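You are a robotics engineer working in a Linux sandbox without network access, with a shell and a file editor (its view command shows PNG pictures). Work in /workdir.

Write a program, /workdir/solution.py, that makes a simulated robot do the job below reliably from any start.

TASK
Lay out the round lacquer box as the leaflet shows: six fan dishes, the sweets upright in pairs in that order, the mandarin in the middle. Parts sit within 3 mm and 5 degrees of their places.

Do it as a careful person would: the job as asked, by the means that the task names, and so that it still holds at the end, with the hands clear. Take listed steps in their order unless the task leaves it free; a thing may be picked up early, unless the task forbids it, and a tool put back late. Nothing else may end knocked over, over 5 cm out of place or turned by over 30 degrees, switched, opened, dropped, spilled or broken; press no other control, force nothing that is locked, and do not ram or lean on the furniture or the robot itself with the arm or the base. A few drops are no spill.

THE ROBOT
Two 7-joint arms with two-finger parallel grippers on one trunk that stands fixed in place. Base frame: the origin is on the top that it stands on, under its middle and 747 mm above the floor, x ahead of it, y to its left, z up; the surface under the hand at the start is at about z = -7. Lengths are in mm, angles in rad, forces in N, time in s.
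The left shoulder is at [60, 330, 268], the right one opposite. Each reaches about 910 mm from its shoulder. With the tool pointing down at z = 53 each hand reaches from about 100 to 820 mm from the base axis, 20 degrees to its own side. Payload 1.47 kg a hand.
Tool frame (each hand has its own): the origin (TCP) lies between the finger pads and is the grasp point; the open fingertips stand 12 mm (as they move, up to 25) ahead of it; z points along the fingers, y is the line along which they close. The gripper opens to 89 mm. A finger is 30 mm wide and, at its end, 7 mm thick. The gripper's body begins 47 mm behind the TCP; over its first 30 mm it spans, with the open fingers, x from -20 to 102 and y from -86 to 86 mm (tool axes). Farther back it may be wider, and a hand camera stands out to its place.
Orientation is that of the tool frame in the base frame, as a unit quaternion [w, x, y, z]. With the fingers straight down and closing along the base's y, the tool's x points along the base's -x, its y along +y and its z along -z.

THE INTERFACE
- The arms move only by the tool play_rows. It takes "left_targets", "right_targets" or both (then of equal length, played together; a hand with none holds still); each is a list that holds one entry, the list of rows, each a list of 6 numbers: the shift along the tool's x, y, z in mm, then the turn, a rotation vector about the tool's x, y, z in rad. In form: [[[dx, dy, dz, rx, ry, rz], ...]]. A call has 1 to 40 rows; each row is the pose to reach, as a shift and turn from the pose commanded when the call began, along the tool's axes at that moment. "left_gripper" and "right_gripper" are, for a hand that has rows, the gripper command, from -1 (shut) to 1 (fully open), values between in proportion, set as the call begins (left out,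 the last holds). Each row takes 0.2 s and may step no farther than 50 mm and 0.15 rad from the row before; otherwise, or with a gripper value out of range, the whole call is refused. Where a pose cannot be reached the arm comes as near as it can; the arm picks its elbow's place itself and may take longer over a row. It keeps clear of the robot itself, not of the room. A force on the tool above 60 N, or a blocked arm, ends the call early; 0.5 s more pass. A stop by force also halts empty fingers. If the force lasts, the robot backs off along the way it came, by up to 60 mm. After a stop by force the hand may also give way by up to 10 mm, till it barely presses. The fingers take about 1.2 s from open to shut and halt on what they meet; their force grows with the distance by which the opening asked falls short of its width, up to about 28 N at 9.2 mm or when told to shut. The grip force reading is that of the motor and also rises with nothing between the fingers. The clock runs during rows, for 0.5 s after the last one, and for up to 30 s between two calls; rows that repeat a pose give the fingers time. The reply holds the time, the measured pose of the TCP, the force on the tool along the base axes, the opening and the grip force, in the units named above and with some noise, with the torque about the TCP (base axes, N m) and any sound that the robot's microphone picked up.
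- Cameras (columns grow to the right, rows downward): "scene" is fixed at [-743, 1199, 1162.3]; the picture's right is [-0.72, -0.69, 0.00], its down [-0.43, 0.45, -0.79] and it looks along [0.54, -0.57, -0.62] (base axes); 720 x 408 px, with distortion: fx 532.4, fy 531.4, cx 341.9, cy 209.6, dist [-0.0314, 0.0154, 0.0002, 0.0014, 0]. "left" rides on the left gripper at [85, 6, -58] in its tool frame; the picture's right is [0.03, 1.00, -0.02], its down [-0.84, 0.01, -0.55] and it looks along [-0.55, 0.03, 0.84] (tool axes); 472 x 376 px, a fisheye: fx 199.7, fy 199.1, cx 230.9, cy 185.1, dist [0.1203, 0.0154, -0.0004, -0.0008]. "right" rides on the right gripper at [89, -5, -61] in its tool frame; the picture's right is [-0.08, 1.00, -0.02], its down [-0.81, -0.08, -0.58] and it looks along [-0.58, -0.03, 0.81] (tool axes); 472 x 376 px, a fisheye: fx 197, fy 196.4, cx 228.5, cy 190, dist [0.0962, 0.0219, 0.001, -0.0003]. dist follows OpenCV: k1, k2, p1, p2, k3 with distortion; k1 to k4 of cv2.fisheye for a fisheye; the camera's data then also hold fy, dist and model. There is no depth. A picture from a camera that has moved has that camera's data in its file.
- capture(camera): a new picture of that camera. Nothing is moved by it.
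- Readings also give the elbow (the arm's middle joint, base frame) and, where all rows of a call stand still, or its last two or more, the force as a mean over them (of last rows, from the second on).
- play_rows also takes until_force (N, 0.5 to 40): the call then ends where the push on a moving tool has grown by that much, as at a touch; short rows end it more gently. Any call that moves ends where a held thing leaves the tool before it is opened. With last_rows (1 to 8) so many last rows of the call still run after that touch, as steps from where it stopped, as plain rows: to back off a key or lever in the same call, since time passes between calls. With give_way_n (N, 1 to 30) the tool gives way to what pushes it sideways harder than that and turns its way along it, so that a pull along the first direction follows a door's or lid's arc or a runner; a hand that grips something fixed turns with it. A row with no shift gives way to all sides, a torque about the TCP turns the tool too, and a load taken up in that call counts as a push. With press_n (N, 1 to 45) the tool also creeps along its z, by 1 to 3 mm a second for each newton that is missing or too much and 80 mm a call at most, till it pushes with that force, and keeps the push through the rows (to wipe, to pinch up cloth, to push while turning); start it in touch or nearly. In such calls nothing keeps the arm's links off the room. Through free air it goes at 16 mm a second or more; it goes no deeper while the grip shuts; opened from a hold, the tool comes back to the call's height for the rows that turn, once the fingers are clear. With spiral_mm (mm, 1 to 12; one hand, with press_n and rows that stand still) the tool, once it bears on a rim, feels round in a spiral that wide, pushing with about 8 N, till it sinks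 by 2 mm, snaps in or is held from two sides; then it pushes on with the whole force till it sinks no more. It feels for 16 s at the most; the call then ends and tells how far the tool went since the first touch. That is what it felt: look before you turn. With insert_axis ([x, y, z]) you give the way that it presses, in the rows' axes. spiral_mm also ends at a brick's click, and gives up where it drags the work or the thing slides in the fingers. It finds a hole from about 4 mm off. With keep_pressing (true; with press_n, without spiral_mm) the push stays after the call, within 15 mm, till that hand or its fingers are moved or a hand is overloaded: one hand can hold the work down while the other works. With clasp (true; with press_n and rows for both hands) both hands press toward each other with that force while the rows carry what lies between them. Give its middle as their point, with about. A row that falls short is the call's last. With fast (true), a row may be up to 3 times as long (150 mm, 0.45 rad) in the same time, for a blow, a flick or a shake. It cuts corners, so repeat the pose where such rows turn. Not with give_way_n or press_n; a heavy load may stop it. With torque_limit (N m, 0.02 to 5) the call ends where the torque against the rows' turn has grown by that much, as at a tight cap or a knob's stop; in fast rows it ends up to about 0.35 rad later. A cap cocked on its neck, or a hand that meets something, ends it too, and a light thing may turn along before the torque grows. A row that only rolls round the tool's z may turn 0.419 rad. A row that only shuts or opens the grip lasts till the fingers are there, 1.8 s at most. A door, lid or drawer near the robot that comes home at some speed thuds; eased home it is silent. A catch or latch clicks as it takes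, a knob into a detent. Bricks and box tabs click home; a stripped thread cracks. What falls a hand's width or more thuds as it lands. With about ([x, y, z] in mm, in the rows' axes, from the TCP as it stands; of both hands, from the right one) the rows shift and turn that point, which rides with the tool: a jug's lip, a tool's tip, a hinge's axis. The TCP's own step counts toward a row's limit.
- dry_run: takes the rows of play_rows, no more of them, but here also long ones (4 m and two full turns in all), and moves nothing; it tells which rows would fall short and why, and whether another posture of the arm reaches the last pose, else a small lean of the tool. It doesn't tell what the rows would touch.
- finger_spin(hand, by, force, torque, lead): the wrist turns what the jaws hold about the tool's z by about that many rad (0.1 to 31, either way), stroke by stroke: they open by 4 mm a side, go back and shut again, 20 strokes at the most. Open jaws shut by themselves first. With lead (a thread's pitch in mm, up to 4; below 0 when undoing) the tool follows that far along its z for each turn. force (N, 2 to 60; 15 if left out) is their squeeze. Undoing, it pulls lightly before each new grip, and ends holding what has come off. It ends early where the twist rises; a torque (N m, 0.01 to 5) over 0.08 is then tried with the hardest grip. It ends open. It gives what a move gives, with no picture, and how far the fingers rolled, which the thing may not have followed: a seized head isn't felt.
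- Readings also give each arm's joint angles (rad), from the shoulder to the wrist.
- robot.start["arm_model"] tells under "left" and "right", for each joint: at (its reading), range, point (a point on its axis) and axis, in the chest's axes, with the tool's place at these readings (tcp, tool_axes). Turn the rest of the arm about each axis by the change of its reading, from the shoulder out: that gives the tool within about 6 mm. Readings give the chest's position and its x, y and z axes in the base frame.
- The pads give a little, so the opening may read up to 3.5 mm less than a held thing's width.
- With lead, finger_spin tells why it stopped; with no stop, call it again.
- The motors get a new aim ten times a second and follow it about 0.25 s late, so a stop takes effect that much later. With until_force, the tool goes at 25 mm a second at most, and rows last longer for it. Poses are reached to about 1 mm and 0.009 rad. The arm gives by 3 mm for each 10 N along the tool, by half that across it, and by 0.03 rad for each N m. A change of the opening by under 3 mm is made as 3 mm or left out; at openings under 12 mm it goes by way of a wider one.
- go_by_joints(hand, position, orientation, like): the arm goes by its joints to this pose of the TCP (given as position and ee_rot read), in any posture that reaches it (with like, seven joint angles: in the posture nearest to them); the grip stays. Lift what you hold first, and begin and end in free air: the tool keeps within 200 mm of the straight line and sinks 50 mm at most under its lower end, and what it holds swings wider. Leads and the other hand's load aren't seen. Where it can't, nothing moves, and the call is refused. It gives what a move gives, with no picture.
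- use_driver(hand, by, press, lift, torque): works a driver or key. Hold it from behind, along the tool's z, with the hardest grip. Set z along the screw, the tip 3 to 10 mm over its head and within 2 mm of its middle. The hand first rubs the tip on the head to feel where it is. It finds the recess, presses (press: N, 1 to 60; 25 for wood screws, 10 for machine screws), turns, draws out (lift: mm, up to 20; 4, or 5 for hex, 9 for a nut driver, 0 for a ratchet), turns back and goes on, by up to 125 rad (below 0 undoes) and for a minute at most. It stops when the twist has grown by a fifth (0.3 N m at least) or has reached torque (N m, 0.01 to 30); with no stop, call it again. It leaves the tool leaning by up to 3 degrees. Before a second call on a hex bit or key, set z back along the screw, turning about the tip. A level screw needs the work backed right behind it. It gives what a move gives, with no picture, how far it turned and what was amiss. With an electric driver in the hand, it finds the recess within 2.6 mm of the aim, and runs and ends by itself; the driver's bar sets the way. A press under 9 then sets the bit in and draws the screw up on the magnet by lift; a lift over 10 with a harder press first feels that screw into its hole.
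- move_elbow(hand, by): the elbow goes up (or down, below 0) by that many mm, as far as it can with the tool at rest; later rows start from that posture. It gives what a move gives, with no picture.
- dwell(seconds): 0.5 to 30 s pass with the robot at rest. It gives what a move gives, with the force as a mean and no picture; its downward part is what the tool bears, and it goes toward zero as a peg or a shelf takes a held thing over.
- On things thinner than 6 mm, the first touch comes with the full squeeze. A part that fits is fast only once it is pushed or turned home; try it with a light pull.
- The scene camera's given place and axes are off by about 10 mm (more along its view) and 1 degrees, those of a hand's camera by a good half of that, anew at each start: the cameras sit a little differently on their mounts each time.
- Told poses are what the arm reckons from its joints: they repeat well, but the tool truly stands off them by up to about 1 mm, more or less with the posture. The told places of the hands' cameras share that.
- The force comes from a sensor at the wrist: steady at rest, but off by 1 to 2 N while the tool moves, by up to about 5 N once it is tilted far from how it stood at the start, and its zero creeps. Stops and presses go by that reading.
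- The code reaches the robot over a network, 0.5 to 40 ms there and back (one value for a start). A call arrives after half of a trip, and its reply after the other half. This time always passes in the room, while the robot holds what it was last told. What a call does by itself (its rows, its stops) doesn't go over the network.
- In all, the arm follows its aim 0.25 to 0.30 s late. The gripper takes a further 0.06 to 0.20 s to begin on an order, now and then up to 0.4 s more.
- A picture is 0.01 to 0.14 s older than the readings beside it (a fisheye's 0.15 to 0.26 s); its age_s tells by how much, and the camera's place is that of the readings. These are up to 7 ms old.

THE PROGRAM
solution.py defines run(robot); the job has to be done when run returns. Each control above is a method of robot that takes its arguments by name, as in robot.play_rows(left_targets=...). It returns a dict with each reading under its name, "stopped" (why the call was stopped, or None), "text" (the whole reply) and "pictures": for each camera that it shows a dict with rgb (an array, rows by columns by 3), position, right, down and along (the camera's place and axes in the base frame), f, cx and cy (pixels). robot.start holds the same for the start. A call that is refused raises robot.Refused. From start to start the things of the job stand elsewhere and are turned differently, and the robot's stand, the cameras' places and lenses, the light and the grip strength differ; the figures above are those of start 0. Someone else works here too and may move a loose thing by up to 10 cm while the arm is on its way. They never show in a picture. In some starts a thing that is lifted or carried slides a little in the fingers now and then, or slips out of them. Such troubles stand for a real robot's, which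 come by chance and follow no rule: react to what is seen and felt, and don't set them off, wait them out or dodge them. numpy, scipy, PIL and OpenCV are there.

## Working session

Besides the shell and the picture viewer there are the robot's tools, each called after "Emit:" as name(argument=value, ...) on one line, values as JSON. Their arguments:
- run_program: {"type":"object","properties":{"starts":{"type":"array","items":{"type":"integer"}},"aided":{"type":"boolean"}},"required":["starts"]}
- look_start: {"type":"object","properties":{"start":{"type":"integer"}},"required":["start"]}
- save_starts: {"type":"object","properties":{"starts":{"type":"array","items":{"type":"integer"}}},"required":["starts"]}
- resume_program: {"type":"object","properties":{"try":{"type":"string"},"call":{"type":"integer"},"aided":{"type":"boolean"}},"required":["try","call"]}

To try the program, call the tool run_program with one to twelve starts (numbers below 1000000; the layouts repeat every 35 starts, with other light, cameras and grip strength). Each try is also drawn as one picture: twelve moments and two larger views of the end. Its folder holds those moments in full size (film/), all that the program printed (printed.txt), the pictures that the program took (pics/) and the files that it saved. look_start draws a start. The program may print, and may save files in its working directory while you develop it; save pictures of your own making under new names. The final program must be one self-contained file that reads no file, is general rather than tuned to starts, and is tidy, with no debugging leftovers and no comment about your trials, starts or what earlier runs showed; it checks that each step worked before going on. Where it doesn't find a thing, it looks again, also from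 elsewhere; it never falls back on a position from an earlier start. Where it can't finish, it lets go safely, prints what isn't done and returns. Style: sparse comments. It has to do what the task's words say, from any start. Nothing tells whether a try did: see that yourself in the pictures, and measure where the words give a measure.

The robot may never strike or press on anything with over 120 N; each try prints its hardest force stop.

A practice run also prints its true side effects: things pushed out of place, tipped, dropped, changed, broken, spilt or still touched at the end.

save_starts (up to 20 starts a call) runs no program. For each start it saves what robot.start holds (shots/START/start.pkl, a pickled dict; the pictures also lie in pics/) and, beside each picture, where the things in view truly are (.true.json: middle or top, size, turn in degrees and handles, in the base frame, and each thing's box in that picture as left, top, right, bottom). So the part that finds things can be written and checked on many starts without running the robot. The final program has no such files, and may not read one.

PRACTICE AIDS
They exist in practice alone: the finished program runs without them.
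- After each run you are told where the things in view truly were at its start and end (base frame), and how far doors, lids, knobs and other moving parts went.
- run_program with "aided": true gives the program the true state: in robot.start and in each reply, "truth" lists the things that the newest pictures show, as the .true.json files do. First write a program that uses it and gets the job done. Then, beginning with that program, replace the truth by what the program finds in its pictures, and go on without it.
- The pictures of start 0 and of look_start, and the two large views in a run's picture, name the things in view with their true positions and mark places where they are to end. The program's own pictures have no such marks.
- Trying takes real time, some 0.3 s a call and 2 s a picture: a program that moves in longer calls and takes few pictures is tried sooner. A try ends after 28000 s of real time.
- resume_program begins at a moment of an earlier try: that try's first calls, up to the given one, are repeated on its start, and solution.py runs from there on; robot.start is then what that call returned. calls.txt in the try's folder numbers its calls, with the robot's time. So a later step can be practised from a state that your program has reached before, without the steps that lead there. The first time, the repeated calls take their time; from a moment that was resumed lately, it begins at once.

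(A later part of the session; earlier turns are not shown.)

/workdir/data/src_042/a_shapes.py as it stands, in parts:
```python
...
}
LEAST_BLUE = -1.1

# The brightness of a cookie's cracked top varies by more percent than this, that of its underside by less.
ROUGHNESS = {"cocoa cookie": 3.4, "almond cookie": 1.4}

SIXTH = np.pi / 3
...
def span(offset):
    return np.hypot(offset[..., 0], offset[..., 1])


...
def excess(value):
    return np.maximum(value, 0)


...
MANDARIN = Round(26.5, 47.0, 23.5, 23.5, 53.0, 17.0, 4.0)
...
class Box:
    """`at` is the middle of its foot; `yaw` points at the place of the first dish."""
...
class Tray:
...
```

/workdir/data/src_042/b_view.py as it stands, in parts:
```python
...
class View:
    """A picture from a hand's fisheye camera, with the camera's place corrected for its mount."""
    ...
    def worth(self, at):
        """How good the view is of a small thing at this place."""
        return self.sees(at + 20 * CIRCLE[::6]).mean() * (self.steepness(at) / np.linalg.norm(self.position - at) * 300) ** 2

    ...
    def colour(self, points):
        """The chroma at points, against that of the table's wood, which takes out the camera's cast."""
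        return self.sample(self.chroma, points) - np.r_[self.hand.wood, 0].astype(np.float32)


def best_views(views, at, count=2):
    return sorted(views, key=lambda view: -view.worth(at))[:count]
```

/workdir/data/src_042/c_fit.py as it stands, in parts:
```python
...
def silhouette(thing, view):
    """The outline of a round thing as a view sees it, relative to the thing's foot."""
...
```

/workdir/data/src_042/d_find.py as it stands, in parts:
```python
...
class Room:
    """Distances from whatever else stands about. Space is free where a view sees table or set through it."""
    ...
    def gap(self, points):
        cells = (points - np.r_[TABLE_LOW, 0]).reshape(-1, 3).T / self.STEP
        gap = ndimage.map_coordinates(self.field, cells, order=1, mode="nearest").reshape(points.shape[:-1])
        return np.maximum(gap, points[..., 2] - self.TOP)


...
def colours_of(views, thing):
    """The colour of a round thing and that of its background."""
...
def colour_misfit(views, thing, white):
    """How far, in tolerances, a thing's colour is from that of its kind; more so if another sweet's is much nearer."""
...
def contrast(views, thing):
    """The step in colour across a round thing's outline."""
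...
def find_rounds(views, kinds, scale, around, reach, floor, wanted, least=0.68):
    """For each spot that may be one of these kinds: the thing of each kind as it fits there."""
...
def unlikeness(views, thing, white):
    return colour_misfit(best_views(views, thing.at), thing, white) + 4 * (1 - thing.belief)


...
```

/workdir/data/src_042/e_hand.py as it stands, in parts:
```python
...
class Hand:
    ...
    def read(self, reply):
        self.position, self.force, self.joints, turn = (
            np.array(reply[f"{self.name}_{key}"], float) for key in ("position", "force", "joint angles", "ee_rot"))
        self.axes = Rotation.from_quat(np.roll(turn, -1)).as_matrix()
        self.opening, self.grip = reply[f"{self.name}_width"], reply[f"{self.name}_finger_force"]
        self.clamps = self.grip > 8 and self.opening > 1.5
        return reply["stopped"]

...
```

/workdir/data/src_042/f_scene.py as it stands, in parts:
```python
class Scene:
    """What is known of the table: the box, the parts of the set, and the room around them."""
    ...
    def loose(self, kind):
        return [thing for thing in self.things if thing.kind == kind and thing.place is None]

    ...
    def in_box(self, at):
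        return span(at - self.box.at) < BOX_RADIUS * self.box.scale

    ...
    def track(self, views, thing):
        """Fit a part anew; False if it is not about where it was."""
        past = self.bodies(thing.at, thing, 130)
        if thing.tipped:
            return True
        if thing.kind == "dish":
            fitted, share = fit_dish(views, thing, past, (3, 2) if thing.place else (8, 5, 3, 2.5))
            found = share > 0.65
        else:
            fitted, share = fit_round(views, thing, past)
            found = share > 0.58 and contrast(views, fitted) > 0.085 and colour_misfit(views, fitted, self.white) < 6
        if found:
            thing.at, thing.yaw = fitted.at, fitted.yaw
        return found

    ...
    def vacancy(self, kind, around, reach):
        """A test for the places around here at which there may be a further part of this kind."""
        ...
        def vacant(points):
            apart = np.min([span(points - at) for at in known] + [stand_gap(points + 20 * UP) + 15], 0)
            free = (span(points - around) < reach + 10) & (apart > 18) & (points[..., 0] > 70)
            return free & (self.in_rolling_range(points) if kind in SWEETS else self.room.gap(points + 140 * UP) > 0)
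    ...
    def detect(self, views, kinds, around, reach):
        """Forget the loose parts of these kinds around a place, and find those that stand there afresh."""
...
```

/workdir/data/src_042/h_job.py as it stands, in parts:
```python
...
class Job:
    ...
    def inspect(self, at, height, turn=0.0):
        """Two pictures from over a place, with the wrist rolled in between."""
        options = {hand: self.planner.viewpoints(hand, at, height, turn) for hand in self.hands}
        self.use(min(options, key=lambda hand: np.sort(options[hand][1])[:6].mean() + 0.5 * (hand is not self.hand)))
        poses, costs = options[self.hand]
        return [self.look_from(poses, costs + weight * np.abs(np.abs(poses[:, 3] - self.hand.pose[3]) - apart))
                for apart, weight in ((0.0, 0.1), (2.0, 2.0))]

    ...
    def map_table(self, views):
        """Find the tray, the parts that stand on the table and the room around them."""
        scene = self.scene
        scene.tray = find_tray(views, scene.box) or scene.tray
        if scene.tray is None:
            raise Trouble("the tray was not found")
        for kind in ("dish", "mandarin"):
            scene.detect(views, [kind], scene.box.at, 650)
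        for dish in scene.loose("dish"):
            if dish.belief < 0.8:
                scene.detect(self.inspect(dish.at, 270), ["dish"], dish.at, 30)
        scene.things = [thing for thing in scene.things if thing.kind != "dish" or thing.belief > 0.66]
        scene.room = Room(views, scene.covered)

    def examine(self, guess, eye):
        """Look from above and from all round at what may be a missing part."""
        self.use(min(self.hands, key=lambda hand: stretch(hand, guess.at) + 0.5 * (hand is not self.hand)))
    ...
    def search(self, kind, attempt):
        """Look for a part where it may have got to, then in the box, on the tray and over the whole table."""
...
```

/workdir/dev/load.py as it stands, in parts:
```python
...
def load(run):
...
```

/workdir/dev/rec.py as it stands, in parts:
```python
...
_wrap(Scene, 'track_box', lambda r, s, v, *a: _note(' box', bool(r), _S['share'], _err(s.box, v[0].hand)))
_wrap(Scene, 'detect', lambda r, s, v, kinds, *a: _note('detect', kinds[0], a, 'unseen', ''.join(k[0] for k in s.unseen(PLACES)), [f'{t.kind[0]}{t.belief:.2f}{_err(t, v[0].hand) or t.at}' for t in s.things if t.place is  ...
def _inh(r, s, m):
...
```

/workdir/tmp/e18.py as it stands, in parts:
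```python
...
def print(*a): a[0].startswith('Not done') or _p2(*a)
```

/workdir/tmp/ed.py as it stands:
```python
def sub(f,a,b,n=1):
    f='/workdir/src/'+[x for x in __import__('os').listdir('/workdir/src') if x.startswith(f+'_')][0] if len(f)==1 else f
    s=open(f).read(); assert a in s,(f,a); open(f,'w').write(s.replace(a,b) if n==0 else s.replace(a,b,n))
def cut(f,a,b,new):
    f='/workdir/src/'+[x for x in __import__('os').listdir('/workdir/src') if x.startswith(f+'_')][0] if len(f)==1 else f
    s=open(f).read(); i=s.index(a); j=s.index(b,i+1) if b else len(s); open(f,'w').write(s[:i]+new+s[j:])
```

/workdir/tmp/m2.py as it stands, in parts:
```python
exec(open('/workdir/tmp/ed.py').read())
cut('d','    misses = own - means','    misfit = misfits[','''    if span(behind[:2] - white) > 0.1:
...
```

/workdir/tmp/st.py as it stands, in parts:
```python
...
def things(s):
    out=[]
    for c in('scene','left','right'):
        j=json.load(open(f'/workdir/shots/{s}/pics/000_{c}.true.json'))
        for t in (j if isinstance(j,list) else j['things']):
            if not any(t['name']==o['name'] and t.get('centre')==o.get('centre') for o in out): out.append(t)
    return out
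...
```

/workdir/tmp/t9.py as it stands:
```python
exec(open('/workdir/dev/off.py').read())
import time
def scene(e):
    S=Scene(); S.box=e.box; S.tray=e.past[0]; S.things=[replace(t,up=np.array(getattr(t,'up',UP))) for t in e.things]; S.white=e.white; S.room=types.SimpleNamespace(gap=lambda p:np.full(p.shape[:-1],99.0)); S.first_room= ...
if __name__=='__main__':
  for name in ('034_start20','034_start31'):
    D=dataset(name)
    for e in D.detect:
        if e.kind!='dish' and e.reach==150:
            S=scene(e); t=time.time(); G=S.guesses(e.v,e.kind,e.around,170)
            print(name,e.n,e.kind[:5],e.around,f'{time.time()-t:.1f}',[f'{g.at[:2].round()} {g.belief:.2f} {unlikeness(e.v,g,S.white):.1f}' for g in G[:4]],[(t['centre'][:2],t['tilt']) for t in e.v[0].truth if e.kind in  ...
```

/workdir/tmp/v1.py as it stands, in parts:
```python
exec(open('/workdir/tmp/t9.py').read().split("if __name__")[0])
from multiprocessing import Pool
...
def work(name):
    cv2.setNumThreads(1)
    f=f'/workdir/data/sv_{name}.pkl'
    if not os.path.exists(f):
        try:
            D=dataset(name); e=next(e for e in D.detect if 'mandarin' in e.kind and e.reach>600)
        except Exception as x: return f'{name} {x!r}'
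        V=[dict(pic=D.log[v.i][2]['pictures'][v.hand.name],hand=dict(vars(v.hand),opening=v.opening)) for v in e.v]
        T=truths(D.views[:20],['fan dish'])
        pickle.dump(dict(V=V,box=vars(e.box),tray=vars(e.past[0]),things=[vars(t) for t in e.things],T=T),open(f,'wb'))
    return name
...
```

```bash
cd /workdir && cat > tmp/v2.py <<'E'
exec(open('/workdir/tmp/t9.py').read().split("if __name__")[0])
from multiprocessing import Pool
import os
def survey(name):
    d=pickle.load(open(f'/workdir/data/sv_{name}.pkl','rb'))
    V=[View(v['pic'],types.SimpleNamespace(**v['hand'])) for v in d['V']]
    S=Scene(); S.box=Box(**d['box']); S.tray=Tray(**d['tray']); S.room=Room(V,S.covered)
    return d,V,S
def names():
    N=[os.path.basename(f)[3:-4] for f in glob.glob('/workdir/data/sv_*.pkl')]; by={}
    for n in sorted(N): by[int(n.split('start')[1])]=n
    return [by[k] for k in sorted(by,key=lambda k:(k%35,k))]
def work(name):
    cv2.setNumThreads(1); d,V,S=survey(name)
    S.detect(V,['dish'],S.box.at,650)
    ds=' '.join(f"{t.belief:.2f}"+('' if any(span(np.array(x['centre'])-t.at)<15 for x in d['T']) else f'?{t.at[:2].round()}') for t in S.things)
    vac=S.vacancy('mandarin',S.box.at,650)
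    spots=find_rounds(V,['mandarin'],S.box.scale,S.box.at,690,S.floor,vac)
    c=sorted((round(float(unlikeness(V,t,S.white)),1),k,t.at[:2].round().astype(int).tolist()) for k,(t,) in enumerate(spots))
    s=int(name.split('start')[1])
    return f'{s%35} {name[:3]}/{s} {ds} | '+' '.join(f'{a}#{k}{p}' for a,k,p in c[:3])
if __name__=='__main__':
    with Pool(2) as p: print('\n'.join(p.map(work,[n for n in names() if not sys.argv[1:] or n.split('start')[1] in sys.argv[1:]],1)))
E
python - <<'E'
exec(open('tmp/ed.py').read())
sub('f','(points[..., 0] > 70)','(points[..., 0] > -10)')
E
time python tmp/v2.py
```

```text
0 033/0 1.19 1.14 1.11 1.09 1.00 0.96 | 0.8#1[240, -305] 3.6#13[542, 236] 3.9#2[555, 80]
1 025/1 1.18 1.18 1.15 1.05 0.95 0.92 | 0.2#0[210, -541] 2.1#6[522, 48] 3.1#2[513, -109]
2 040/72 1.20 1.19 1.16 1.14 1.10 1.09 | 0.3#0[315, -553] 2.4#4[533, 115] 3.3#20[402, 384]
3 031/3 1.22 1.22 1.21 1.19 1.16 1.06 | 0.7#0[472, -727] 2.3#4[513, -111] 2.6#12[355, 225]
3 040/73 1.19 1.18 1.16 1.15 1.08 0.98 | 1.7#0[473, -724] 3.2#5[462, -278] 3.5#14[272, -275]
5 025/5 1.19 1.18 1.17 1.17 1.16 1.05 | 1.6#0[161, -823] 2.3#4[354, 198] 3.7#13[524, -217]
6 036/6 1.19 1.17 1.15 1.12 1.11 1.07 | 1.2#0[323, -472] 3.4#9[534, 122] 3.6#7[420, 452]
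6 039/41 1.23 1.22 1.19 1.17 1.15 1.13 | 0.7#0[323, -473] 3.3#2[545, -17] 3.4#13[541, 125]
6 040/76 1.14 1.13 1.12 1.07 1.05 1.02 | 0.9#0[323, -472] 1.7#7[541, 121] 2.6#2[544, -16]
7 033/7 1.17 1.15 1.14 1.13 1.12 1.08 | 0.3#0[267, -443] 3.5#1[371, 453] 3.5#7[559, 12]
7 040/77 1.10 1.08 1.05 1.02 0.92 0.90 | 0.6#0[267, -443] 4.1#28[62, 239] 4.4#11[557, 14]
8 041/8 1.21 1.20 1.14 1.12 1.04 1.02 | 0.1#0[136, -454] 2.1#3[548, -8] 2.9#11[311, -179]
9 040/79 1.14 1.14 1.13 1.11 1.10 0.97 | 0.6#0[329, -540] 3.0#2[579, 26] 3.1#9[559, 164]
10 025/10 1.15 1.15 1.08 1.06 1.00 0.76 | 1.8#10[267, -331] 3.8#8[528, 134] 4.2#17[333, -77]
11 036/11 1.23 1.23 1.18 1.18 1.15 1.14 | 0.2#0[277, -812] 3.5#9[346, 118] 3.6#16[515, -230]
11 040/81 1.22 1.20 1.18 1.18 1.17 1.11 | 0.9#0[277, -814] 2.4#9[377, -399] 2.6#10[319, -255]
12 042/82 1.20 1.20 1.15 1.14 1.04 1.02 | 0.5#0[349, -621] 2.5#4[566, -127] 2.5#7[551, 12]
13 041/13 1.25 1.24 1.24 1.21 1.19 1.13 | 1.0#0[353, -780] 3.8#4[265, -233] 3.8#12[286, -665]
13 042/83 1.18 1.17 1.17 1.17 1.15 1.05 | 1.6#0[354, -781] 3.2#11[211, -273] 3.4#8[171, -326]
14 038/14 1.05 1.02 0.97 0.97 0.94 0.83 | 2.2#2[323, -479] 2.8#4[563, -78] 3.6#8[556, 62]
14 039/49 1.19 1.18 1.14 1.14 1.07 1.06 | 0.6#0[320, -478] 3.0#9[572, 57] 3.2#1[561, -79]
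14 042/84 1.15 1.11 1.09 1.08 0.96 0.92 | 0.8#0[324, -478] 1.9#7[574, 60] 3.7#2[564, -79]
15 032/15 1.20 1.16 1.16 1.13 1.12 1.08 | 1.1#0[221, -843] 3.3#12[529, -335] 4.0#11[332, 136]
15 039/50 1.24 1.21 1.19 1.17 1.16 1.16 | 1.3#0[220, -842] 3.2#12[528, -335] 3.4#4[515, -622]
15 042/85 1.23 1.20 1.18 1.18 1.17 1.14 | 1.7#4[220, -842] 3.8#8[518, -623] 4.2#12[542, -345]
16 042/86 1.19 1.17 1.16 1.14 1.11 0.95 | 1.2#0[20, -196] 3.3#3[552, -34] 3.6#20[565, 233]
17 036/17 1.23 1.15 1.15 1.11 1.06 0.96 | 1.2#0[295, -699] 2.2#2[551, -52] 3.4#1[533, -349]
17 039/52 1.23 1.22 1.17 1.16 1.13 1.12 | 2.1#1[294, -699] 2.3#2[551, -53] 4.1#8[341, -70]
17 042/87 1.19 1.10 1.10 1.09 1.01 1.00 | 1.7#0[294, -698] 2.2#1[550, -53] 3.2#4[281, -195]
18 036/18 1.13 1.09 1.04 1.02 1.01 0.93 | 0.2#0[290, -435] 2.6#1[562, -88] 3.4#13[151, -38]
18 039/53 1.12 1.06 1.05 1.04 1.01 0.97 | 0.7#0[290, -436] 2.7#10[151, -38] 2.7#13[195, -75]
18 042/88 1.16 1.11 1.11 1.11 1.11 0.98 | 1.1#0[288, -435] 3.1#10[153, -43] 3.3#18[151, 26]
19 042/89 1.14 1.11 1.10 1.06 1.03 0.80 | 1.8#1[81, -211] 3.8#34[324, -112] 4.1#7[470, 227]
20 037/20 1.07 1.07 1.03 1.01 0.93 0.78 | 1.2#0[303, -382] 3.4#5[573, 63] 3.4#15[552, 213]
20 039/55 1.14 1.13 1.13 1.08 0.97 0.88 | 1.0#0[301, -383] 3.2#1[571, -78] 3.2#15[288, -1]
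20 042/90 1.13 1.13 1.10 1.10 1.04 0.86 | 0.9#0[303, -384] 3.1#9[555, 217] 3.4#3[573, 65]
21 034/21 1.19 1.17 1.15 1.12 1.12 1.12 | 0.9#0[210, -767] 3.2#11[271, -224] 3.2#14[399, 182]
21 039/56 1.17 1.16 1.15 1.12 1.09 1.08 | 1.4#0[213, -766] 3.4#7[555, -148] 3.4#8[547, -272]
21 042/91 1.21 1.16 1.16 1.12 1.08 1.08 | 0.6#0[212, -767] 3.4#14[404, 181] 3.7#11[540, -271]
22 035/22 0.97 0.95 0.93 0.91 0.79 0.71 | 1.1#0[488, -425] 2.9#2[561, 23] 4.1#7[539, 178]
22 042/92 1.07 1.05 1.05 1.02 0.94 0.84 | 1.8#2[489, -426] 3.1#0[562, 22] 4.0#19[522, -248]
23 032/23 1.19 1.19 1.19 1.18 1.13 1.11 | 0.1#0[537, -668] 2.2#2[308, 247] 3.3#12[338, -247]
23 042/93 1.22 1.21 1.18 1.18 1.15 1.10 | 1.0#0[537, -667] 2.8#9[522, -170] 3.7#2[537, -303]
24 032/24 1.24 1.24 1.22 1.21 1.17 0.94 | 1.2#0[308, -827] 2.6#1[373, 146] 3.5#7[357, -388]
24 039/59 1.25 1.22 1.21 1.19 1.13 0.99 | 0.6#0[307, -827] 3.3#12[372, 146] 4.2#14[479, -417]
25 037/25 1.19 1.13 1.11 1.08 1.05 0.87 | 0.4#0[228, -504] 1.4#5[557, 132] 2.4#7[577, -13]
26 034/26 1.19 1.17 1.16 1.14 1.09 1.03 | 1.9#1[103, -725] 3.1#9[509, -174] 3.7#10[72, -587]
27 041/27 1.15 1.11 1.10 1.10 1.08 1.04 | 1.2#0[83, -212] 3.8#1[582, -88] 3.8#2[572, 68]
27 039/62 1.16 1.14 1.11 1.10 1.09 1.08 | 1.7#0[83, -213] 2.4#6[573, -70] 2.7#11[573, 68]
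29 032/29 1.20 1.17 1.13 1.05 1.03 1.00 | 2.6#0[556, -768] 3.2#12[378, -409] 3.4#11[513, -604]
29 039/64 1.23 1.19 1.19 1.16 1.15 1.01 | 1.9#5[556, -771] 3.6#19[241, 173] 3.7#10[514, -606]
30 032/30 1.18 1.16 1.13 1.12 1.04 1.00 | 3.4#1[216, -523] 4.1#16[514, -333] 4.2#9[493, -611]
31 037/31 1.11 1.09 1.08 1.05 0.92 0.89 | 0.2#0[202, -520] 3.4#6[562, 62] 3.4#7[565, -61]
31 039/66 1.14 1.12 1.12 1.12 1.06 0.91 | 1.3#0[201, -520] 2.3#4[564, 61] 2.7#3[570, -71]
33 025/33 1.23 1.20 1.17 1.13 1.13 1.13 | 0.9#0[142, -461] 2.2#7[550, 142] 3.3#2[560, -14]
34 039/34 1.13 1.08 1.06 1.04 1.00 0.98 | 1.7#2[313, -921] 4.1#17[192, 157] 4.4#16[285, 141]
real	1m51.981s
user	3m35.687s
sys	0m4.231s
```

```bash
cd /workdir && cat > tmp/v3.py <<'E'
exec(open('/workdir/tmp/v2.py').read().split("def work")[0])
def work(name):
    cv2.setNumThreads(1); d,V,S=survey(name)
    S.detect(V,['dish'],S.box.at,650)
    vac=S.vacancy('mandarin',S.box.at,650); out=[]
    for k,(t,) in enumerate(find_rounds(V,['mandarin'],S.box.scale,S.box.at,690,S.floor,vac)):
        u=unlikeness(V,t,S.white)
        if u>5: continue
        B=best_views(V,t.at); own,behind=colours_of(B,t); sd=[]
        for v in B:
            p,_,_=silhouette(t,v); ins=t.at+p.mean(0)+np.array([.2,.45,.65])[:,None,None]*(p-p.mean(0)); sd.append(v.colour(ins.reshape(-1,3)).std(0))
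        m4=[colour_misfit([v],t,S.white) for v in best_views(V,t.at,4) if v.worth(t.at)>0.03]
        out.append(dict(name=name,at=t.at,u=u,b=t.belief,own=own,behind=behind,sd=np.mean(sd,0),con=contrast(B,t),m4=m4,inbox=S.in_box(t.at),room=S.room.gap(t.at[None]+np.array([[0,0,60],[0,0,100],[0,0,140.]])),w=[v.worth(t.at) for v in B]))
    return out
if __name__=='__main__':
    with Pool(2) as p: pickle.dump(p.map(work,names(),1),open('/workdir/tmp/v3.pkl','wb'))
E
python tmp/v3.py; cat > tmp/v4.py <<'E'
import pickle,numpy as np
np.set_printoptions(precision=2,suppress=True,linewidth=190)
R=pickle.load(open('tmp/v3.pkl','rb')); T=[];F=[]
for r in R:
    r.sort(key=lambda c:c['u']); T.append(r[0]); F+=r[1:]
for n,X in(('true',T),('false',F),('false<3',[f for f in F if f['u']<3.2])):
    print(n,len(X))
    for k in('own','behind','sd','con','b'): print('  ',k,np.percentile([x[k] for x in X],[0,5,50,95,100],axis=0).T.round(2).tolist())
for t in sorted(T,key=lambda c:-c['u'])[:9]+sorted(F,key=lambda c:c['u'])[:12]: print(t['name'],t['at'][:2].round(),f"u{t['u']:.1f} b{t['b']:.2f}",t['own'],t['behind'],t['sd'],f"{t['con']:.2f}",np.array(t['m4']).round(1),t['room'].round())
E
python tmp/v4.py; grep -h "PLAN manda" runs/039_start64/notes.txt runs/032_start30/notes.txt | cut -c1-100
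```

```text
true 56
   own [[0.12, 0.14, 0.31, 0.47, 0.56], [-1.59, -1.56, -0.85, -0.3, -0.04], [4.33, 4.49, 4.84, 5.06, 5.28]]
   behind [[-0.0, 0.01, 0.02, 0.07, 0.23], [-0.31, -0.14, -0.03, 0.02, 0.03], [4.12, 4.43, 4.9, 5.17, 5.26]]
   sd [[0.02, 0.02, 0.04, 0.1, 0.11], [0.1, 0.21, 0.37, 0.52, 0.59], [0.07, 0.08, 0.12, 0.34, 0.39]]
   con [0.09, 0.24, 0.5, 0.7, 0.82]
   b [0.85, 0.9, 1.0, 1.0, 1.0]
false 396
   own [[-0.14, -0.07, 0.14, 0.69, 0.94], [-0.98, -0.49, -0.07, 0.24, 0.51], [3.72, 3.94, 4.44, 4.99, 5.34]]
   behind [[-0.29, -0.22, -0.08, 0.22, 0.58], [-0.57, -0.1, 0.12, 0.32, 0.5], [4.29, 4.57, 5.03, 5.38, 5.56]]
   sd [[0.01, 0.05, 0.16, 0.34, 0.57], [0.01, 0.03, 0.22, 0.49, 0.75], [0.06, 0.12, 0.24, 0.53, 1.09]]
   con [0.0, 0.0, 0.03, 0.14, 0.24]
   b [0.68, 0.73, 0.88, 0.98, 1.0]
false<3 46
   own [[0.09, 0.14, 0.27, 0.54, 0.58], [-0.77, -0.64, -0.25, -0.02, 0.11], [3.89, 4.03, 4.42, 4.78, 4.91]]
   behind [[-0.24, -0.21, -0.11, 0.17, 0.26], [-0.16, -0.13, 0.2, 0.32, 0.38], [4.5, 4.67, 5.11, 5.3, 5.39]]
   sd [[0.05, 0.06, 0.18, 0.34, 0.41], [0.06, 0.09, 0.41, 0.64, 0.75], [0.08, 0.09, 0.18, 0.48, 0.64]]
   con [0.01, 0.01, 0.09, 0.17, 0.18]
   b [0.83, 0.86, 0.94, 1.0, 1.0]
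032_start30 [ 216. -523.] u3.4 b0.90 [ 0.12 -0.04  4.33] [ 0.23 -0.31  4.12] [0.1  0.1  0.22] 0.15 [3.] [203. 209. 223.]
032_start29 [ 556. -768.] u2.6 b0.88 [ 0.12 -0.5   5.28] [-0.   -0.01  5.26] [0.08 0.31 0.14] 0.21 [1.1 5.9] [13. 21. 39.]
038_start14 [ 323. -479.] u2.2 b1.00 [ 0.4  -0.19  4.67] [ 0.03 -0.06  4.92] [0.11 0.34 0.35] 0.30 [ 2.2 72.3] [-11.  16.  53.]
039_start52 [ 294. -699.] u2.1 b1.00 [ 0.19 -0.3   5.06] [0.01 0.01 5.04] [0.08 0.19 0.11] 0.33 [2.1 1.9] [19. -9. 36.]
039_start64 [ 556. -771.] u1.9 b0.86 [ 0.32 -0.43  4.91] [0.   0.   4.91] [0.09 0.29 0.15] 0.26 [1.3 6.3] [ 7. 31. 40.]
034_start26 [ 103. -725.] u1.9 b1.00 [ 0.46 -0.4   4.86] [ 0.04 -0.02  5.21] [0.06 0.43 0.11] 0.45 [1.9 1.5] [ 4.  7. 32.]
025_start10 [ 267. -331.] u1.8 b0.85 [ 0.25 -0.65  4.87] [ 0.01 -0.01  5.13] [0.05 0.29 0.16] 0.09 [1.5 1.1 1.1 1.3] [18. 47. 86.]
042_start89 [  81. -211.] u1.8 b1.00 [ 0.2  -0.47  5.07] [ 0.03 -0.01  4.86] [0.06 0.25 0.08] 0.45 [1.9 1.6 1.4 1.6] [ 29.  68. 108.]
042_start92 [ 489. -426.] u1.8 b1.00 [ 0.25 -0.34  4.8 ] [0.01 0.02 4.75] [0.04 0.26 0.08] 0.28 [1.9 1.3 1.5 1.4] [12. 52. 92.]
037_start25 [557. 132.] u1.4 b1.00 [ 0.37 -0.47  4.76] [-0.11  0.22  5.24] [0.09 0.65 0.1 ] 0.13 [1.4 1.5 3.3 2. ] [-8. 20. 33.]
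040_start76 [541. 121.] u1.7 b0.97 [ 0.31 -0.35  4.66] [-0.12  0.29  5.13] [0.11 0.64 0.12] 0.05 [1.5 1.7 3.2 1.9] [-1. 23. 41.]
042_start84 [574.  60.] u1.9 b0.93 [ 0.32 -0.57  4.54] [-0.04  0.26  5.05] [0.18 0.63 0.17] 0.13 [1.6 1.6 2.9 1.5] [-9. 17. 33.]
025_start1 [522.  48.] u2.1 b0.88 [ 0.15 -0.68  4.68] [-0.21  0.22  5.24] [0.18 0.75 0.16] 0.11 [1.7 1.5 1.2 6.6] [-7. 15. 32.]
041_start8 [548.  -8.] u2.1 b1.00 [ 0.35 -0.27  4.4 ] [-0.15  0.2   4.98] [0.1  0.51 0.14] 0.07 [2.3 1.9 2.6 2.3] [-3. 21. 38.]
042_start87 [550. -53.] u2.2 b0.98 [ 0.32 -0.17  4.58] [-0.16  0.29  5.12] [0.06 0.51 0.09] 0.09 [2.2 2.  4.2 2.4] [-9. 19. 37.]
032_start23 [308. 247.] u2.2 b0.96 [ 0.17 -0.77  4.1 ] [-0.    0.01  4.66] [0.06 0.36 0.15] 0.13 [2.1 1.9 4.7 2. ] [-11.   2.  37.]
036_start17 [551. -52.] u2.2 b1.00 [ 0.43 -0.18  4.72] [-0.08  0.25  5.27] [0.06 0.47 0.09] 0.08 [2.3 2.1 3.9 2.7] [ 1. 21. 39.]
025_start33 [550. 142.] u2.2 b0.94 [ 0.26 -0.44  4.59] [-0.12  0.13  5.11] [0.11 0.5  0.15] 0.08 [1.8 2.3 3.6 2.5] [-2. 19. 36.]
031_start3 [ 513. -111.] u2.3 b0.92 [ 0.41 -0.37  4.39] [-0.13  0.24  5.05] [0.22 0.62 0.19] 0.15 [1.9 2.  3.5 2.3] [-1. 16. 33.]
025_start5 [354. 198.] u2.3 b0.98 [ 0.17 -0.66  4.19] [ 0.03 -0.02  4.79] [0.05 0.23 0.13] 0.04 [2.5 1.8 2.3 9.7] [ 6. -5. 28.]
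039_start52 [551. -53.] u2.3 b0.95 [ 0.27 -0.34  4.71] [-0.16  0.08  5.21] [0.06 0.42 0.1 ] 0.07 [2.2 2.1 2.4 2.6] [-3. 22. 39.]
1011/p132 PLAN manda right 0.69 [ 556.3 -771.5   39.4    2.6    0. ] () [ 304.1 -467.7   47.2    2.6
1040/p153 PLAN manda right 0.82 [ -12.6 -653.5   38.4    3.     0.2] () [ 241.6 -441.8   46.3    0.6
```

```bash
cd /workdir && python - <<'E'
import glob,re,numpy as np
T=[];F=[]
for p in glob.glob('runs/0[34]*/notes.txt'):
    for l in open(p):
        m=re.search(r'track manda (\w+) (\S+) (\S*) (\S*)',l)
        if m and m[4]:
            try: (T if m[1]=='True' else F).append((float(m[4]),float(m[2]),m[3],p[5:-10],l.split()[0]))
            except ValueError: pass
T.sort(); F.sort(reverse=True)
print(len(T),np.percentile([t[0] for t in T],[0,1,5,25,50]));print(T[:14]);print(len(F),F[:12])
E
grep -n "manda" runs/025_start10/notes.txt | cut -c1-150 | head
```

```text
225 [0.46   0.6348 0.694  1.2    1.43  ]
[(0.46, 0.89, '1.11', '042_start92', '864/p112'), (0.56, 1.0, '1.07', '034_start14', '716/p104'), (0.63, 1.0, '2.14', '034_start14', '733/p106'), (0.65, 1.0, '1.20', '042_start87', '902/p115'), (0.65, 1.0, '1.21', '042_start87', '907/p116'), (0.66, 1.0, '1.64', '042_start87', '884/p113'), (0.66, 1.0, '2.07', '039_start53', '938/p127'), (0.67, 1.0, '1.21', '042_start87', '924/p118'), (0.67, 1.0, '2.41', '039_start52', '872/p119'), (0.67, 1.0, '2.63', '039_start52', '891/p121'), (0.68, 1.0, '2.33', '039_start66', '922/p120'), (0.69, 1.0, '1.49', '039_start66', '903/p118'), (0.71, 1.0, '1.99', '042_start85', '1038/p132'), (0.72, 1.0, '2.07', '037_start14', '2308/p405')]
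0 []
12:76/p20 detect mandarin (array([307.1, 111.9,   0. ]), 650) unseen ssggccrraatt ['m0.85[ 267.2 -331.2   -0. ]']
432:771/p109 PLAN manda right 0.77 [ 271.3 -332.9   39.9    5.9    0.2] () [307.5 108.6  48.2   3.7   0.2] [ -4.4   0.  -39.9] 70.48
433:775/p110  track manda True 1.00 1.12 0.93 
434:776/p110 PLAN manda right 0.73 [ 270.7 -342.7   39.9    6.     0.2] () [307.5 108.6  48.2   3.7   0.2] [ -4.4   0.  -39.9] 70.48
435:779/p111  track manda True 1.00 1.03 0.96 
444:797/p113  track manda True 1.00 1.45 1.71 
445:797/p113  MISS manda () True [ 1.  -1.9] 
446:799/p113 PLAN manda left 0.34 [307.8 110.7  48.6   3.9   0. ] () [306.9 112.6  48.6   3.9   0. ] [  0.    0.  -40.3] 70.48
448:803/p114  track manda True 1.00 1.72 1.44 
449:803/p114  MISS manda () True [-0.1 -1.8] 
```

```bash
cd /workdir && python - <<'E'
exec(open('tmp/ed.py').read())
sub('f',' & (points[..., 0] > -10)','')
sub('a','''LEAST_BLUE = -1.1
''','''LEAST_BLUE = -1.1

# The step in colour across an outline is at least this; it tells the mandarin from the leaflet's pictures.
SWEET_CONTRAST, MANDARIN_CONTRAST = 0.085, 0.25
''')
sub('f','''            found = share > 0.58 and contrast(views, fitted) > 0.085 and colour_misfit(views, fitted, self.white) < 6
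''','''            least = MANDARIN_CONTRAST if thing.shape is MANDARIN else SWEET_CONTRAST
            found = share > 0.58 and contrast(views, fitted) > least and colour_misfit(views, fitted, self.white) < 6
''')
sub('d','''    return colour_misfit(best_views(views, thing.at), thing, white) + 4 * (1 - thing.belief)
''','''    views = best_views(views, thing.at)
    faintness = excess(1 - contrast(views, thing) / MANDARIN_CONTRAST) if thing.shape is MANDARIN else 0
    return colour_misfit(views, thing, white) + 4 * (1 - thing.belief) + 3 * faintness
''')
sub('h','''        scene.things = [thing for thing in scene.things if thing.kind != "dish" or thing.belief > 0.66]
''','''        scene.things = [thing for thing in scene.things if thing.kind != "dish" or thing.belief > 0.66]
        for fruit in scene.loose("mandarin"):
            if not scene.track(best_views(views, fruit.at), fruit) and not scene.track(self.inspect(fruit.at, 220), fruit):
                scene.things.remove(fruit)
''')
E
python tmp/v2.py | awk -F'|' '{split($1,a," "); q=($1 ~ /\?/)?$1:a[1]" "a[2]; print q, $2}' | sed -E 's/ [0-9.]+#[0-9]+\[[-0-9, ]+\]$//' | paste - - 
```

```text
0 033/0  0.8#1[240, -305] 4.7#2[555, 80]	1 025/1  0.2#0[210, -541] 3.8#6[522, 48]
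2 040/72  0.3#0[315, -553] 4.0#4[533, 115]	3 031/3  0.7#0[472, -727] 3.4#4[513, -111]
3 040/73  1.7#0[473, -724] 5.2#5[462, -278]	5 025/5  1.6#0[161, -823] 4.8#4[354, 198]
6 036/6  1.2#0[323, -472] 5.8#9[534, 122]	6 039/41  0.7#0[323, -473] 5.1#2[545, -17]
6 040/76  0.9#0[323, -472] 3.8#2[544, -16]	7 033/7  0.3#0[267, -443] 5.6#11[545, 168]
7 040/77  0.6#0[267, -443] 6.2#11[557, 14]	8 041/8  0.1#0[136, -454] 4.3#3[548, -8]
9 040/79  0.6#0[329, -540] 4.1#2[579, 26]	10 025/10  3.7#10[267, -331] 4.8#8[528, 134]
11 036/11  0.2#0[277, -812] 5.4#18[515, -230]	11 040/81  0.9#0[277, -814] 4.8#16[516, -228]
12 042/82  0.5#0[349, -621] 3.3#4[566, -127]	13 041/13  1.0#0[353, -780] 5.8#19[479, -264]
13 042/83  1.6#0[354, -781] 5.8#6[287, -236]	14 038/14  2.2#2[323, -479] 4.1#4[563, -78]
14 039/49  0.6#0[320, -478] 4.9#1[561, -79]	14 042/84  0.8#0[324, -478] 3.3#7[574, 60]
15 032/15  1.1#0[221, -843] 5.9#10[517, -621]	15 039/50  1.3#0[220, -842] 5.3#4[515, -622]
15 042/85  1.7#4[220, -842] 5.3#8[518, -623]	16 042/86  1.2#0[20, -196] 5.6#3[552, -34]
17 036/17  1.2#0[295, -699] 4.2#2[551, -52]	17 039/52  2.1#1[294, -699] 4.5#2[551, -53]
17 042/87  1.7#0[294, -698] 4.1#1[550, -53]	18 036/18  0.2#0[290, -435] 3.8#1[562, -88]
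18 039/53  0.7#0[290, -436] 4.6#1[561, -86]	18 042/88  1.1#0[288, -435] 5.8#10[153, -43]
19 042/89  1.8#1[81, -211] 5.3#0[482, 69]	20 037/20  1.2#0[303, -382] 4.0#2[569, -78]
20 039/55  1.0#0[301, -383] 4.5#1[571, -78]	20 042/90  0.9#0[303, -384] 5.5#9[555, 217]
21 034/21  0.9#0[210, -767] 4.8#14[399, 182]	21 039/56  1.4#0[213, -766] 5.0#7[555, -148]
21 042/91  0.6#0[212, -767] 4.9#15[404, 181]	22 035/22  1.1#0[488, -425] 4.4#2[561, 23]
22 042/92  1.8#2[489, -426] 4.2#0[562, 22]	23 032/23  0.1#0[537, -668] 3.6#2[308, 247]
23 042/93  1.0#0[537, -667] 4.6#9[522, -170]	24 032/24  1.2#0[308, -827] 4.5#1[373, 146]
24 039/59  0.6#0[307, -827] 5.5#12[372, 146]	25 037/25  0.4#0[228, -504] 2.9#5[557, 132]
26 034/26  1.9#1[103, -725] 5.9#9[509, -174]	27 041/27  1.2#0[83, -212] 4.7#1[582, -88]
27 039/62  1.7#0[83, -213] 3.3#6[573, -70]	29 032/29  3.1#0[556, -768] 5.2#11[513, -604]
29 039/64  1.9#5[556, -771] 5.9#10[514, -606]	30 032/30  2.5#0[-14, -658] 4.7#2[216, -523]
31 037/31  0.2#0[202, -520] 5.6#7[565, -61]	31 039/66  1.3#0[201, -520] 4.2#3[570, -71]
33 025/33  0.9#0[142, -461] 4.2#7[550, 142]	34 039/34  1.7#2[313, -921] 5.9#19[-49, -366]
```

```bash
cd /workdir && cat tmp/k5.py; python tmp/k5.py 039 042 2>&1 | tail -40 | cut -c1-220
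```

```text
exec(open('/workdir/dev/off.py').read())
# final truth of all parts in the box frame (radial, tangential) and the program's estimate
np.set_printoptions(precision=1); A=[]; V=os.environ.get('V')
for name in runs(*sys.argv[1:]):
    f=f'/workdir/runs/{name}/data.pkl'; D=pickle.load(open(f if os.path.exists(f) else f'/workdir/data/{name}.pkl','rb')); L=pickle.load(open(f'/workdir/runs/{name}/log.pkl','rb'))
    e=[e for e in D['box'] if len(e['v'])==1][-1]; T=next(r['truth'] for n,k,r in L[D['views'][e['v'][0]]['i']::-1] if r.get('truth') and n=='capture')
    b=[t for t in T if 'lacquer' in t['name']][0]; E=obj(e['now']); B=Box(np.r_[b['centre'][:2],0],E.yaw+wrapped(np.radians(b['yaw']+90)-np.pi/2-E.yaw,SIXTH),b['size'][0]/240)
    sc=[float(x) for x in re.findall(r'mount.* s([\d.]+)',open(f'/workdir/runs/{name}/notes.txt').read())][2::3]
    o=f'{name} ds%{(np.array(sc)/B.scale-1)*100}'; last={t['id']:t for t in D['track'] if len(t['v'])==1 and t['ok']}; rows=[]
    for t in last.values():
        x=obj(t['now']); Ex=obj(t['box'])
        if x.kind in SWEETS and x.place:
            c=[np.r_[u['centre'][:2],0] for u in T if u['name']==x.kind and span(np.array(u['centre'])-B.place(x.place).at)<10]
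            if c:
                g=B.place(x.place); tr=turned(c[0]-g.at,-g.yaw)[:2]; h=Ex.place(x.place); es=turned(x.at-h.at,-h.yaw)[:2]; rows.append((*tr,*es,g.yaw,x.place[0]))
    if len(rows)<6: print(o); continue
    r=np.array(rows); d=r[:,2:4]-r[:,:2]; y=r[:,4]
    M=np.r_[np.c_[np.cos(y),np.sin(y),0*y,1+0*y],np.c_[-np.sin(y),np.cos(y),1+0*y,0*y]]; p=np.linalg.lstsq(M,d.T.ravel(),rcond=None)[0]
    print(o,'max true %.1f'%span(r[:,:2]).max(),'common(x,y,tang,rad)',p,'resid %.2f'%(d.T.ravel()-M@p).std()); A+=rows
A=np.array(A); print('true mean',A[:,:2].mean(0),'sd',A[:,:2].std(0),'est-true sd',(A[:,2:4]-A[:,:2]).std(0))
for c in range(5): a=A[A[:,5]==c]; print(SWEETS[c][:5],'true',a[:,:2].mean(0),'est',a[:,2:4].mean(0),end='; ')
039_start34 ds%[-0.1 -0.1] max true 1.5 common(x,y,tang,rad) [ 0.4 -0.  -0.7  0.5] resid 0.67
039_start41 ds%[ 0.1 -0. ] max true 1.8 common(x,y,tang,rad) [ 0.  -0.1  0.2  0.4] resid 0.50
039_start49 ds%[-0.7  0.1] max true 1.5 common(x,y,tang,rad) [-0.4  0.  -0.3  0.6] resid 0.38
039_start50 ds%[ 0.  -0.2] max true 1.9 common(x,y,tang,rad) [-0.3  0.2  0.2  0.3] resid 0.63
039_start52 ds%[-0.2 -0. ] max true 2.2 common(x,y,tang,rad) [-0.4 -0.6  0.6  0.4] resid 0.60
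039_start53 ds%[ 0.1 -0.1] max true 1.8 common(x,y,tang,rad) [-0.3  0.2  0.5  0.4] resid 0.51
039_start55 ds%[-0.1  0.3] max true 1.7 common(x,y,tang,rad) [ 0.3 -0.3  0.1  0.4] resid 0.53
039_start56 ds%[-0.5 -0.4] max true 1.7 common(x,y,tang,rad) [-0.1 -0.6 -0.2  0.6] resid 0.42
039_start59 ds%[-0.8 -0.1] max true 2.3 common(x,y,tang,rad) [ 0.  -0.8 -0.5  0.5] resid 0.40
039_start62 ds%[0.3 0.1] max true 1.9 common(x,y,tang,rad) [-0.5 -0.4 -0.   0.7] resid 0.65
039_start64 ds%[ 0.  -0.1] max true 2.4 common(x,y,tang,rad) [-0.5  0.1 -0.8  0.4] resid 0.56
039_start66 ds%[-0.2 -0.3] max true 1.7 common(x,y,tang,rad) [-0.1  0.2 -0.8  0.6] resid 0.56
042_start82 ds%[-0.5  0.3] max true 1.8 common(x,y,tang,rad) [ 0.4 -0.6  0.   0.2] resid 1.27
042_start83 ds%[ 0.  -0.5] max true 2.7 common(x,y,tang,rad) [0.  0.1 0.7 0.4] resid 0.45
042_start84 ds%[-0.4 -0.2] max true 2.6 common(x,y,tang,rad) [-0.8 -0.3 -0.7  0.7] resid 0.56
042_start85 ds%[0.1 1.2] max true 1.8 common(x,y,tang,rad) [-0.5 -0.4  0.4  0.1] resid 0.44
042_start86 ds%[-0.1  0.4] max true 2.2 common(x,y,tang,rad) [-0.7  0.2  0.3  0.4] resid 0.80
042_start87 ds%[0.1 0.1] max true 1.5 common(x,y,tang,rad) [ 0.1 -0.2  0.2  0.4] resid 0.47
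042_start88 ds%[-0.3  0.3] max true 1.4 common(x,y,tang,rad) [ 0.1 -0.4 -0.2  0.4] resid 0.84
042_start89 ds%[ 0.5 -0.6] max true 2.2 common(x,y,tang,rad) [-0.2 -0.6  0.2  0.4] resid 0.42
042_start90 ds%[ 0.3 -0.1] max true 1.5 common(x,y,tang,rad) [ 0.  -0.3 -0.7  0.4] resid 0.52
042_start91 ds%[-0.3 -0.1] max true 1.7 common(x,y,tang,rad) [ 0.2 -0.4 -0.2  0.6] resid 0.54
042_start92 ds%[ 0.1 -0.1] max true 1.6 common(x,y,tang,rad) [ 0.1 -0.1  0.1  0.4] resid 0.38
042_start93 ds%[-0.1  0.4] max true 2.6 common(x,y,tang,rad) [ 0.1 -0.6 -1.3  0.1] resid 0.73
true mean [-0.3  0. ] sd [0.8 1. ] est-true sd [0.7 0.9]
sesam true [-0.3  0.2] est [0.4 0.2]; green true [-0.2  0.3] est [ 0.3 -0.3]; cocoa true [-0.3 -0. ] est [-0.4 -0.1]; rose  true [-0.3 -0.1] est [ 0.2 -0.6]; almon true [-0.2 -0.7] est [ 0.1 -0.1]; 
```

```bash
cd /workdir && cat sb; for s in 83 88 89; do echo == $s; grep -B7 -E "PRINT" runs/042_start$s/notes.txt | grep -v -E " (track|box) " | cut -c1-150; done
```

```text
#!/bin/bash
# sb RUN from to
W=${W:-125} ./nt $1 ${2:-0} ${3:-99999} | grep -E "${G:-SABOTAGE|CONFIRM|ROLL|PUSH|PRINT|PLAN}" | grep -v "sab " | sed -E 's/(PLAN|PUSH|ROLL) ([a-z]+) (left|right) ([0-9.]+) (\[[^]]*\]) (None|\([^)]*\)) (\[[^]]*\]).*/\1 \2 \4 \5 \6 \7/; s/Trying again: //; s/array//; s/([0-9]{2,})\.[0-9]*/\1/g'
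== 83
183/p33  held (array([ 4.7,  0.2, -7.1]), 1)
184/p33  lower 0.30 [ 0.   0.1 -1. ] None
186/p33  lower 15.60 [-0.5  0.1  0.1] stopped in row 3 (right hand):
190/p33  lower 15.60 [-0.1  0.1 -1. ] stopped in row 4 (right hand):
194/p33  lower 13.90 [0.6 1.6 0.2] stopped in row 4 (right hand):
198/p33  lower 13.90 [-0.4  0.8  0.6] stopped in row 4 (right hand):
202/p33  lower 13.50 [-0.3  0.1 -0.5] stopped in row 4 (right hand):
202/p33 PRINT Trying again: the dish does not go into its place
--
278/p45  held (array([ 0.3, -1.2, -5.2]), 3)
279/p45  lower 0.16 [-0.3 -0.1 -1.6] None
281/p45  lower 15.66 [-2.5 -0.3 -0.9] stopped in row 5 (left hand): 
285/p45  lower 14.56 [-0.8 -0.7  0.1] stopped in row 5 (left hand): 
289/p45  lower 15.06 [-2.7 -0.2 -0.1] stopped in row 5 (left hand): 
293/p45  lower 14.56 [-0.4 -0.1 -0.3] stopped in row 5 (left hand): 
298/p45  lower 14.76 [-1.8  0.3 -0.1] stopped in row 5 (left hand): 
298/p45 PRINT Trying again: the dish does not go into its place
== 88
123/p27  held (array([-3.2, -0.1, -2.1]), 1)
124/p27  lower 0.11 [-0.1  0.  -0.1] None
126/p27  lower 11.31 [-0.2 -0.3  0.4] stopped in row 5 (left hand): 
130/p27  lower 9.11 [-0.2 -0.3  1.3] stopped in row 4 (left hand): 
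134/p27  lower 10.91 [-0.4 -0.1  0. ] stopped in row 5 (left hand): 
138/p27  lower 10.01 [-0.1  0.   0.3] stopped in row 5 (left hand): 
142/p27  lower 10.01 [-0.3  0.3  0.9] stopped in row 3 (left hand): 
142/p27 PRINT Trying again: the dish does not go into its place
--
159/p29 GUESS dish [388.2 330.7   0. ] ['[384.1 331.8  -0.2]1.00', '[384.1 331.8  -0.2]1.00', '[384.1 331.8  -0.2]1.00']
174/p34 CONFIRM dish True [384.6 331.3   0. ] None lean0 s0.91  true (0, array([  1.4,   2.7, -10.8]))
175/p34 PLAN dish left 0.45 [384.9 332.2  34.3   2.8   0. ] (4,) [155.5   2.1  40.8   2.7   0. ] [  0.    1.  -34.3] 71.07
181/p35  lower -0.19 [-0.4  0.2  0.7] None
183/p35  grip 47.07 57.60 26.90
184/p35  STOP stopped in row 5 (left hand): the held thing left the tool; the commanded pose is now the measured one [-0.7 -0.2  0.5]
189/p35 PRINT Trying again: stopped in row 5 (left hand): the held thing left the tool; the commanded pose is now the measured one
--
280/p50  held (array([  3.5,   0.4, -16.1]), 13)
282/p50  lower 5.17 [ 0.6 -0.6  0.5] stopped in row 4 (left hand): 
284/p50  lower 21.97 [ 0.9 -0.1  1.4] stopped in row 4 (left hand): 
288/p50  lower 21.37 [ 1.1 -0.5  0.8] stopped in row 5 (left hand): 
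292/p50  lower 21.47 [-0.4 -0.3  1. ] stopped in row 4 (left hand): 
296/p50  lower 18.97 [0.3 0.2 0.7] stopped in row 3 (left hand): 
300/p50  lower 21.47 [-0.2  0.3  1.3] stopped in row 4 (left hand): 
300/p50 PRINT Trying again: the dish does not go into its place
--
387/p63  MISS dish (0,) True [-0.1 -0. ] E[-1.  -0.  -0.9] -0.3deg
390/p63  dry [163.1 188.9  97.    1.9   0. ] right hand would fall short: row 10 (row 10: the arm would meet the other arm; short by 4.0 mm and 0.0 ra
391/p63 PLAN dish right 4.47 [163.1 188.9  37.    5.    0. ] (5,) [ 189.6 -100.3   43.2    4.8    0. ] [-18.6  28.1 -37. ] 18.70
400/p64  lower 1.01 [-1.1 -0.2  0. ] None
402/p64  grip -5.30 4.50 26.20
403/p64  STOP the arm fell short [-1.1  0.1 -0.2]
403/p64 PRINT Trying again: the arm fell short
== 89
272/p52 GUESS dish [ 286.4 -166.     0. ] ['[289.    3.4  29. ]1.00']
287/p57 CONFIRM dish False [280.5  30.9   7.8] None lean0 s0.50  true None
306/p65 detect dish (array([291.5, 108. ,   1.5]), 650) unseen a ['d0.87E[13.8 -6.2  0.4] -11.2deg']
306/p65 detect mandarin (array([291.5, 108. ,   1.5]), 650) unseen a ['m1.00[  81.  -210.2   -0. ]']
307/p65 PLAN dish right 2.69 [ 57.1 177.8  38.1   4.2   0.3] (4,) [243.6 167.4  47.1   5.8   0.3] [ -3.4   1.  -38.1] 71.09
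315/p67 PRINT Trying again: the dish is not where it was
324/p68  dry [-47.1 158.4 146.9   3.    0.3] right hand would fall short: row 6, 7, 8, 9, 10, 11, 12 (row 6: the arm would meet the other arm; short b
329/p69 GUESS dish [ 54.6 180.4   0. ] ['[ 40.2 186.4   0.4]1.00', '[ 40.2 186.4   0.4]1.00', '[ 40.2 186.4   0.4]1.00', '[ 40.2 186.4   0.4]1.00']
347/p74 CONFIRM dish True [ 40.3 186.3   0. ] None lean0 s0.81  true (0, array([ -0.3,  -2.3, -10.4]))
348/p74 PLAN dish right 4.44 [ 68.6 165.7  36.7   2.3   0.2] None [161.1  -7.5  36.7   2.9   0.2] [  6.6 -34.4 -36.7] 18.70
354/p75  STOP the arm fell short [ 0.2 -0.3 -0.7]
354/p75 PRINT Trying again: the arm fell short
--
356/p75  STOP the arm fell short [ 0.2 -0.2 -0.6]
357/p75  STOP the arm fell short [ 0.2 -0.4 -0.4]
358/p75  STOP the arm fell short [ 0.2 -0.3 -0.5]
363/p75  straighten [ 0.5 -0.6 -0.   2.4 -0.   1.1  0. ]
364/p75 PLAN dish right 5.65 [ 45.7 184.   34.9   1.2  -0.5] None [132.4   0.3  34.9   1.3  -0.5] [  5.7  -1.  -34.9] 71.09
372/p76  STOP the arm fell short [ 0.1  0.  -0.6]
372/p76 PRINT Trying again: the arm fell short
--
876/p133  MISS dish (4,) True [ 0.3 -0.7] E[-1.  -0.3 -0.1] 0.8deg
876/p133 GUESS almon [291.6 108.5   0.1] ['[198.5 149.   11.3]0.67', '[184.9  88.2  11.3]0.65', '[386.5  87.3  11.3]0.50', '[370.3 167.8  11.3]0.56']
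891/p138 CONFIRM almon False [196.  151.2  -0.2] None lean103 s0.32 1.60 true None
907/p143 CONFIRM almon False [187.7  91.5   7.8] None lean103 s0.42 1.60 true None
927/p148 CONFIRM almon False [382.3  86.9  17.1] None lean103 s0.35 1.60 true None
934/p150 GUESS almon [ 286.5 -165.9    0. ] ['[ 176.1 -229.6    4. ]0.79', '[161.8 -92.6   3.9]0.55', '[172.1 -66.3   4. ]0.56', '[403.  -79.1   4. ]0
940/p150  STOP the arm fell short [ 0.  -1.1 -1.1]
940/p150 PRINT Trying again: the arm fell short
```

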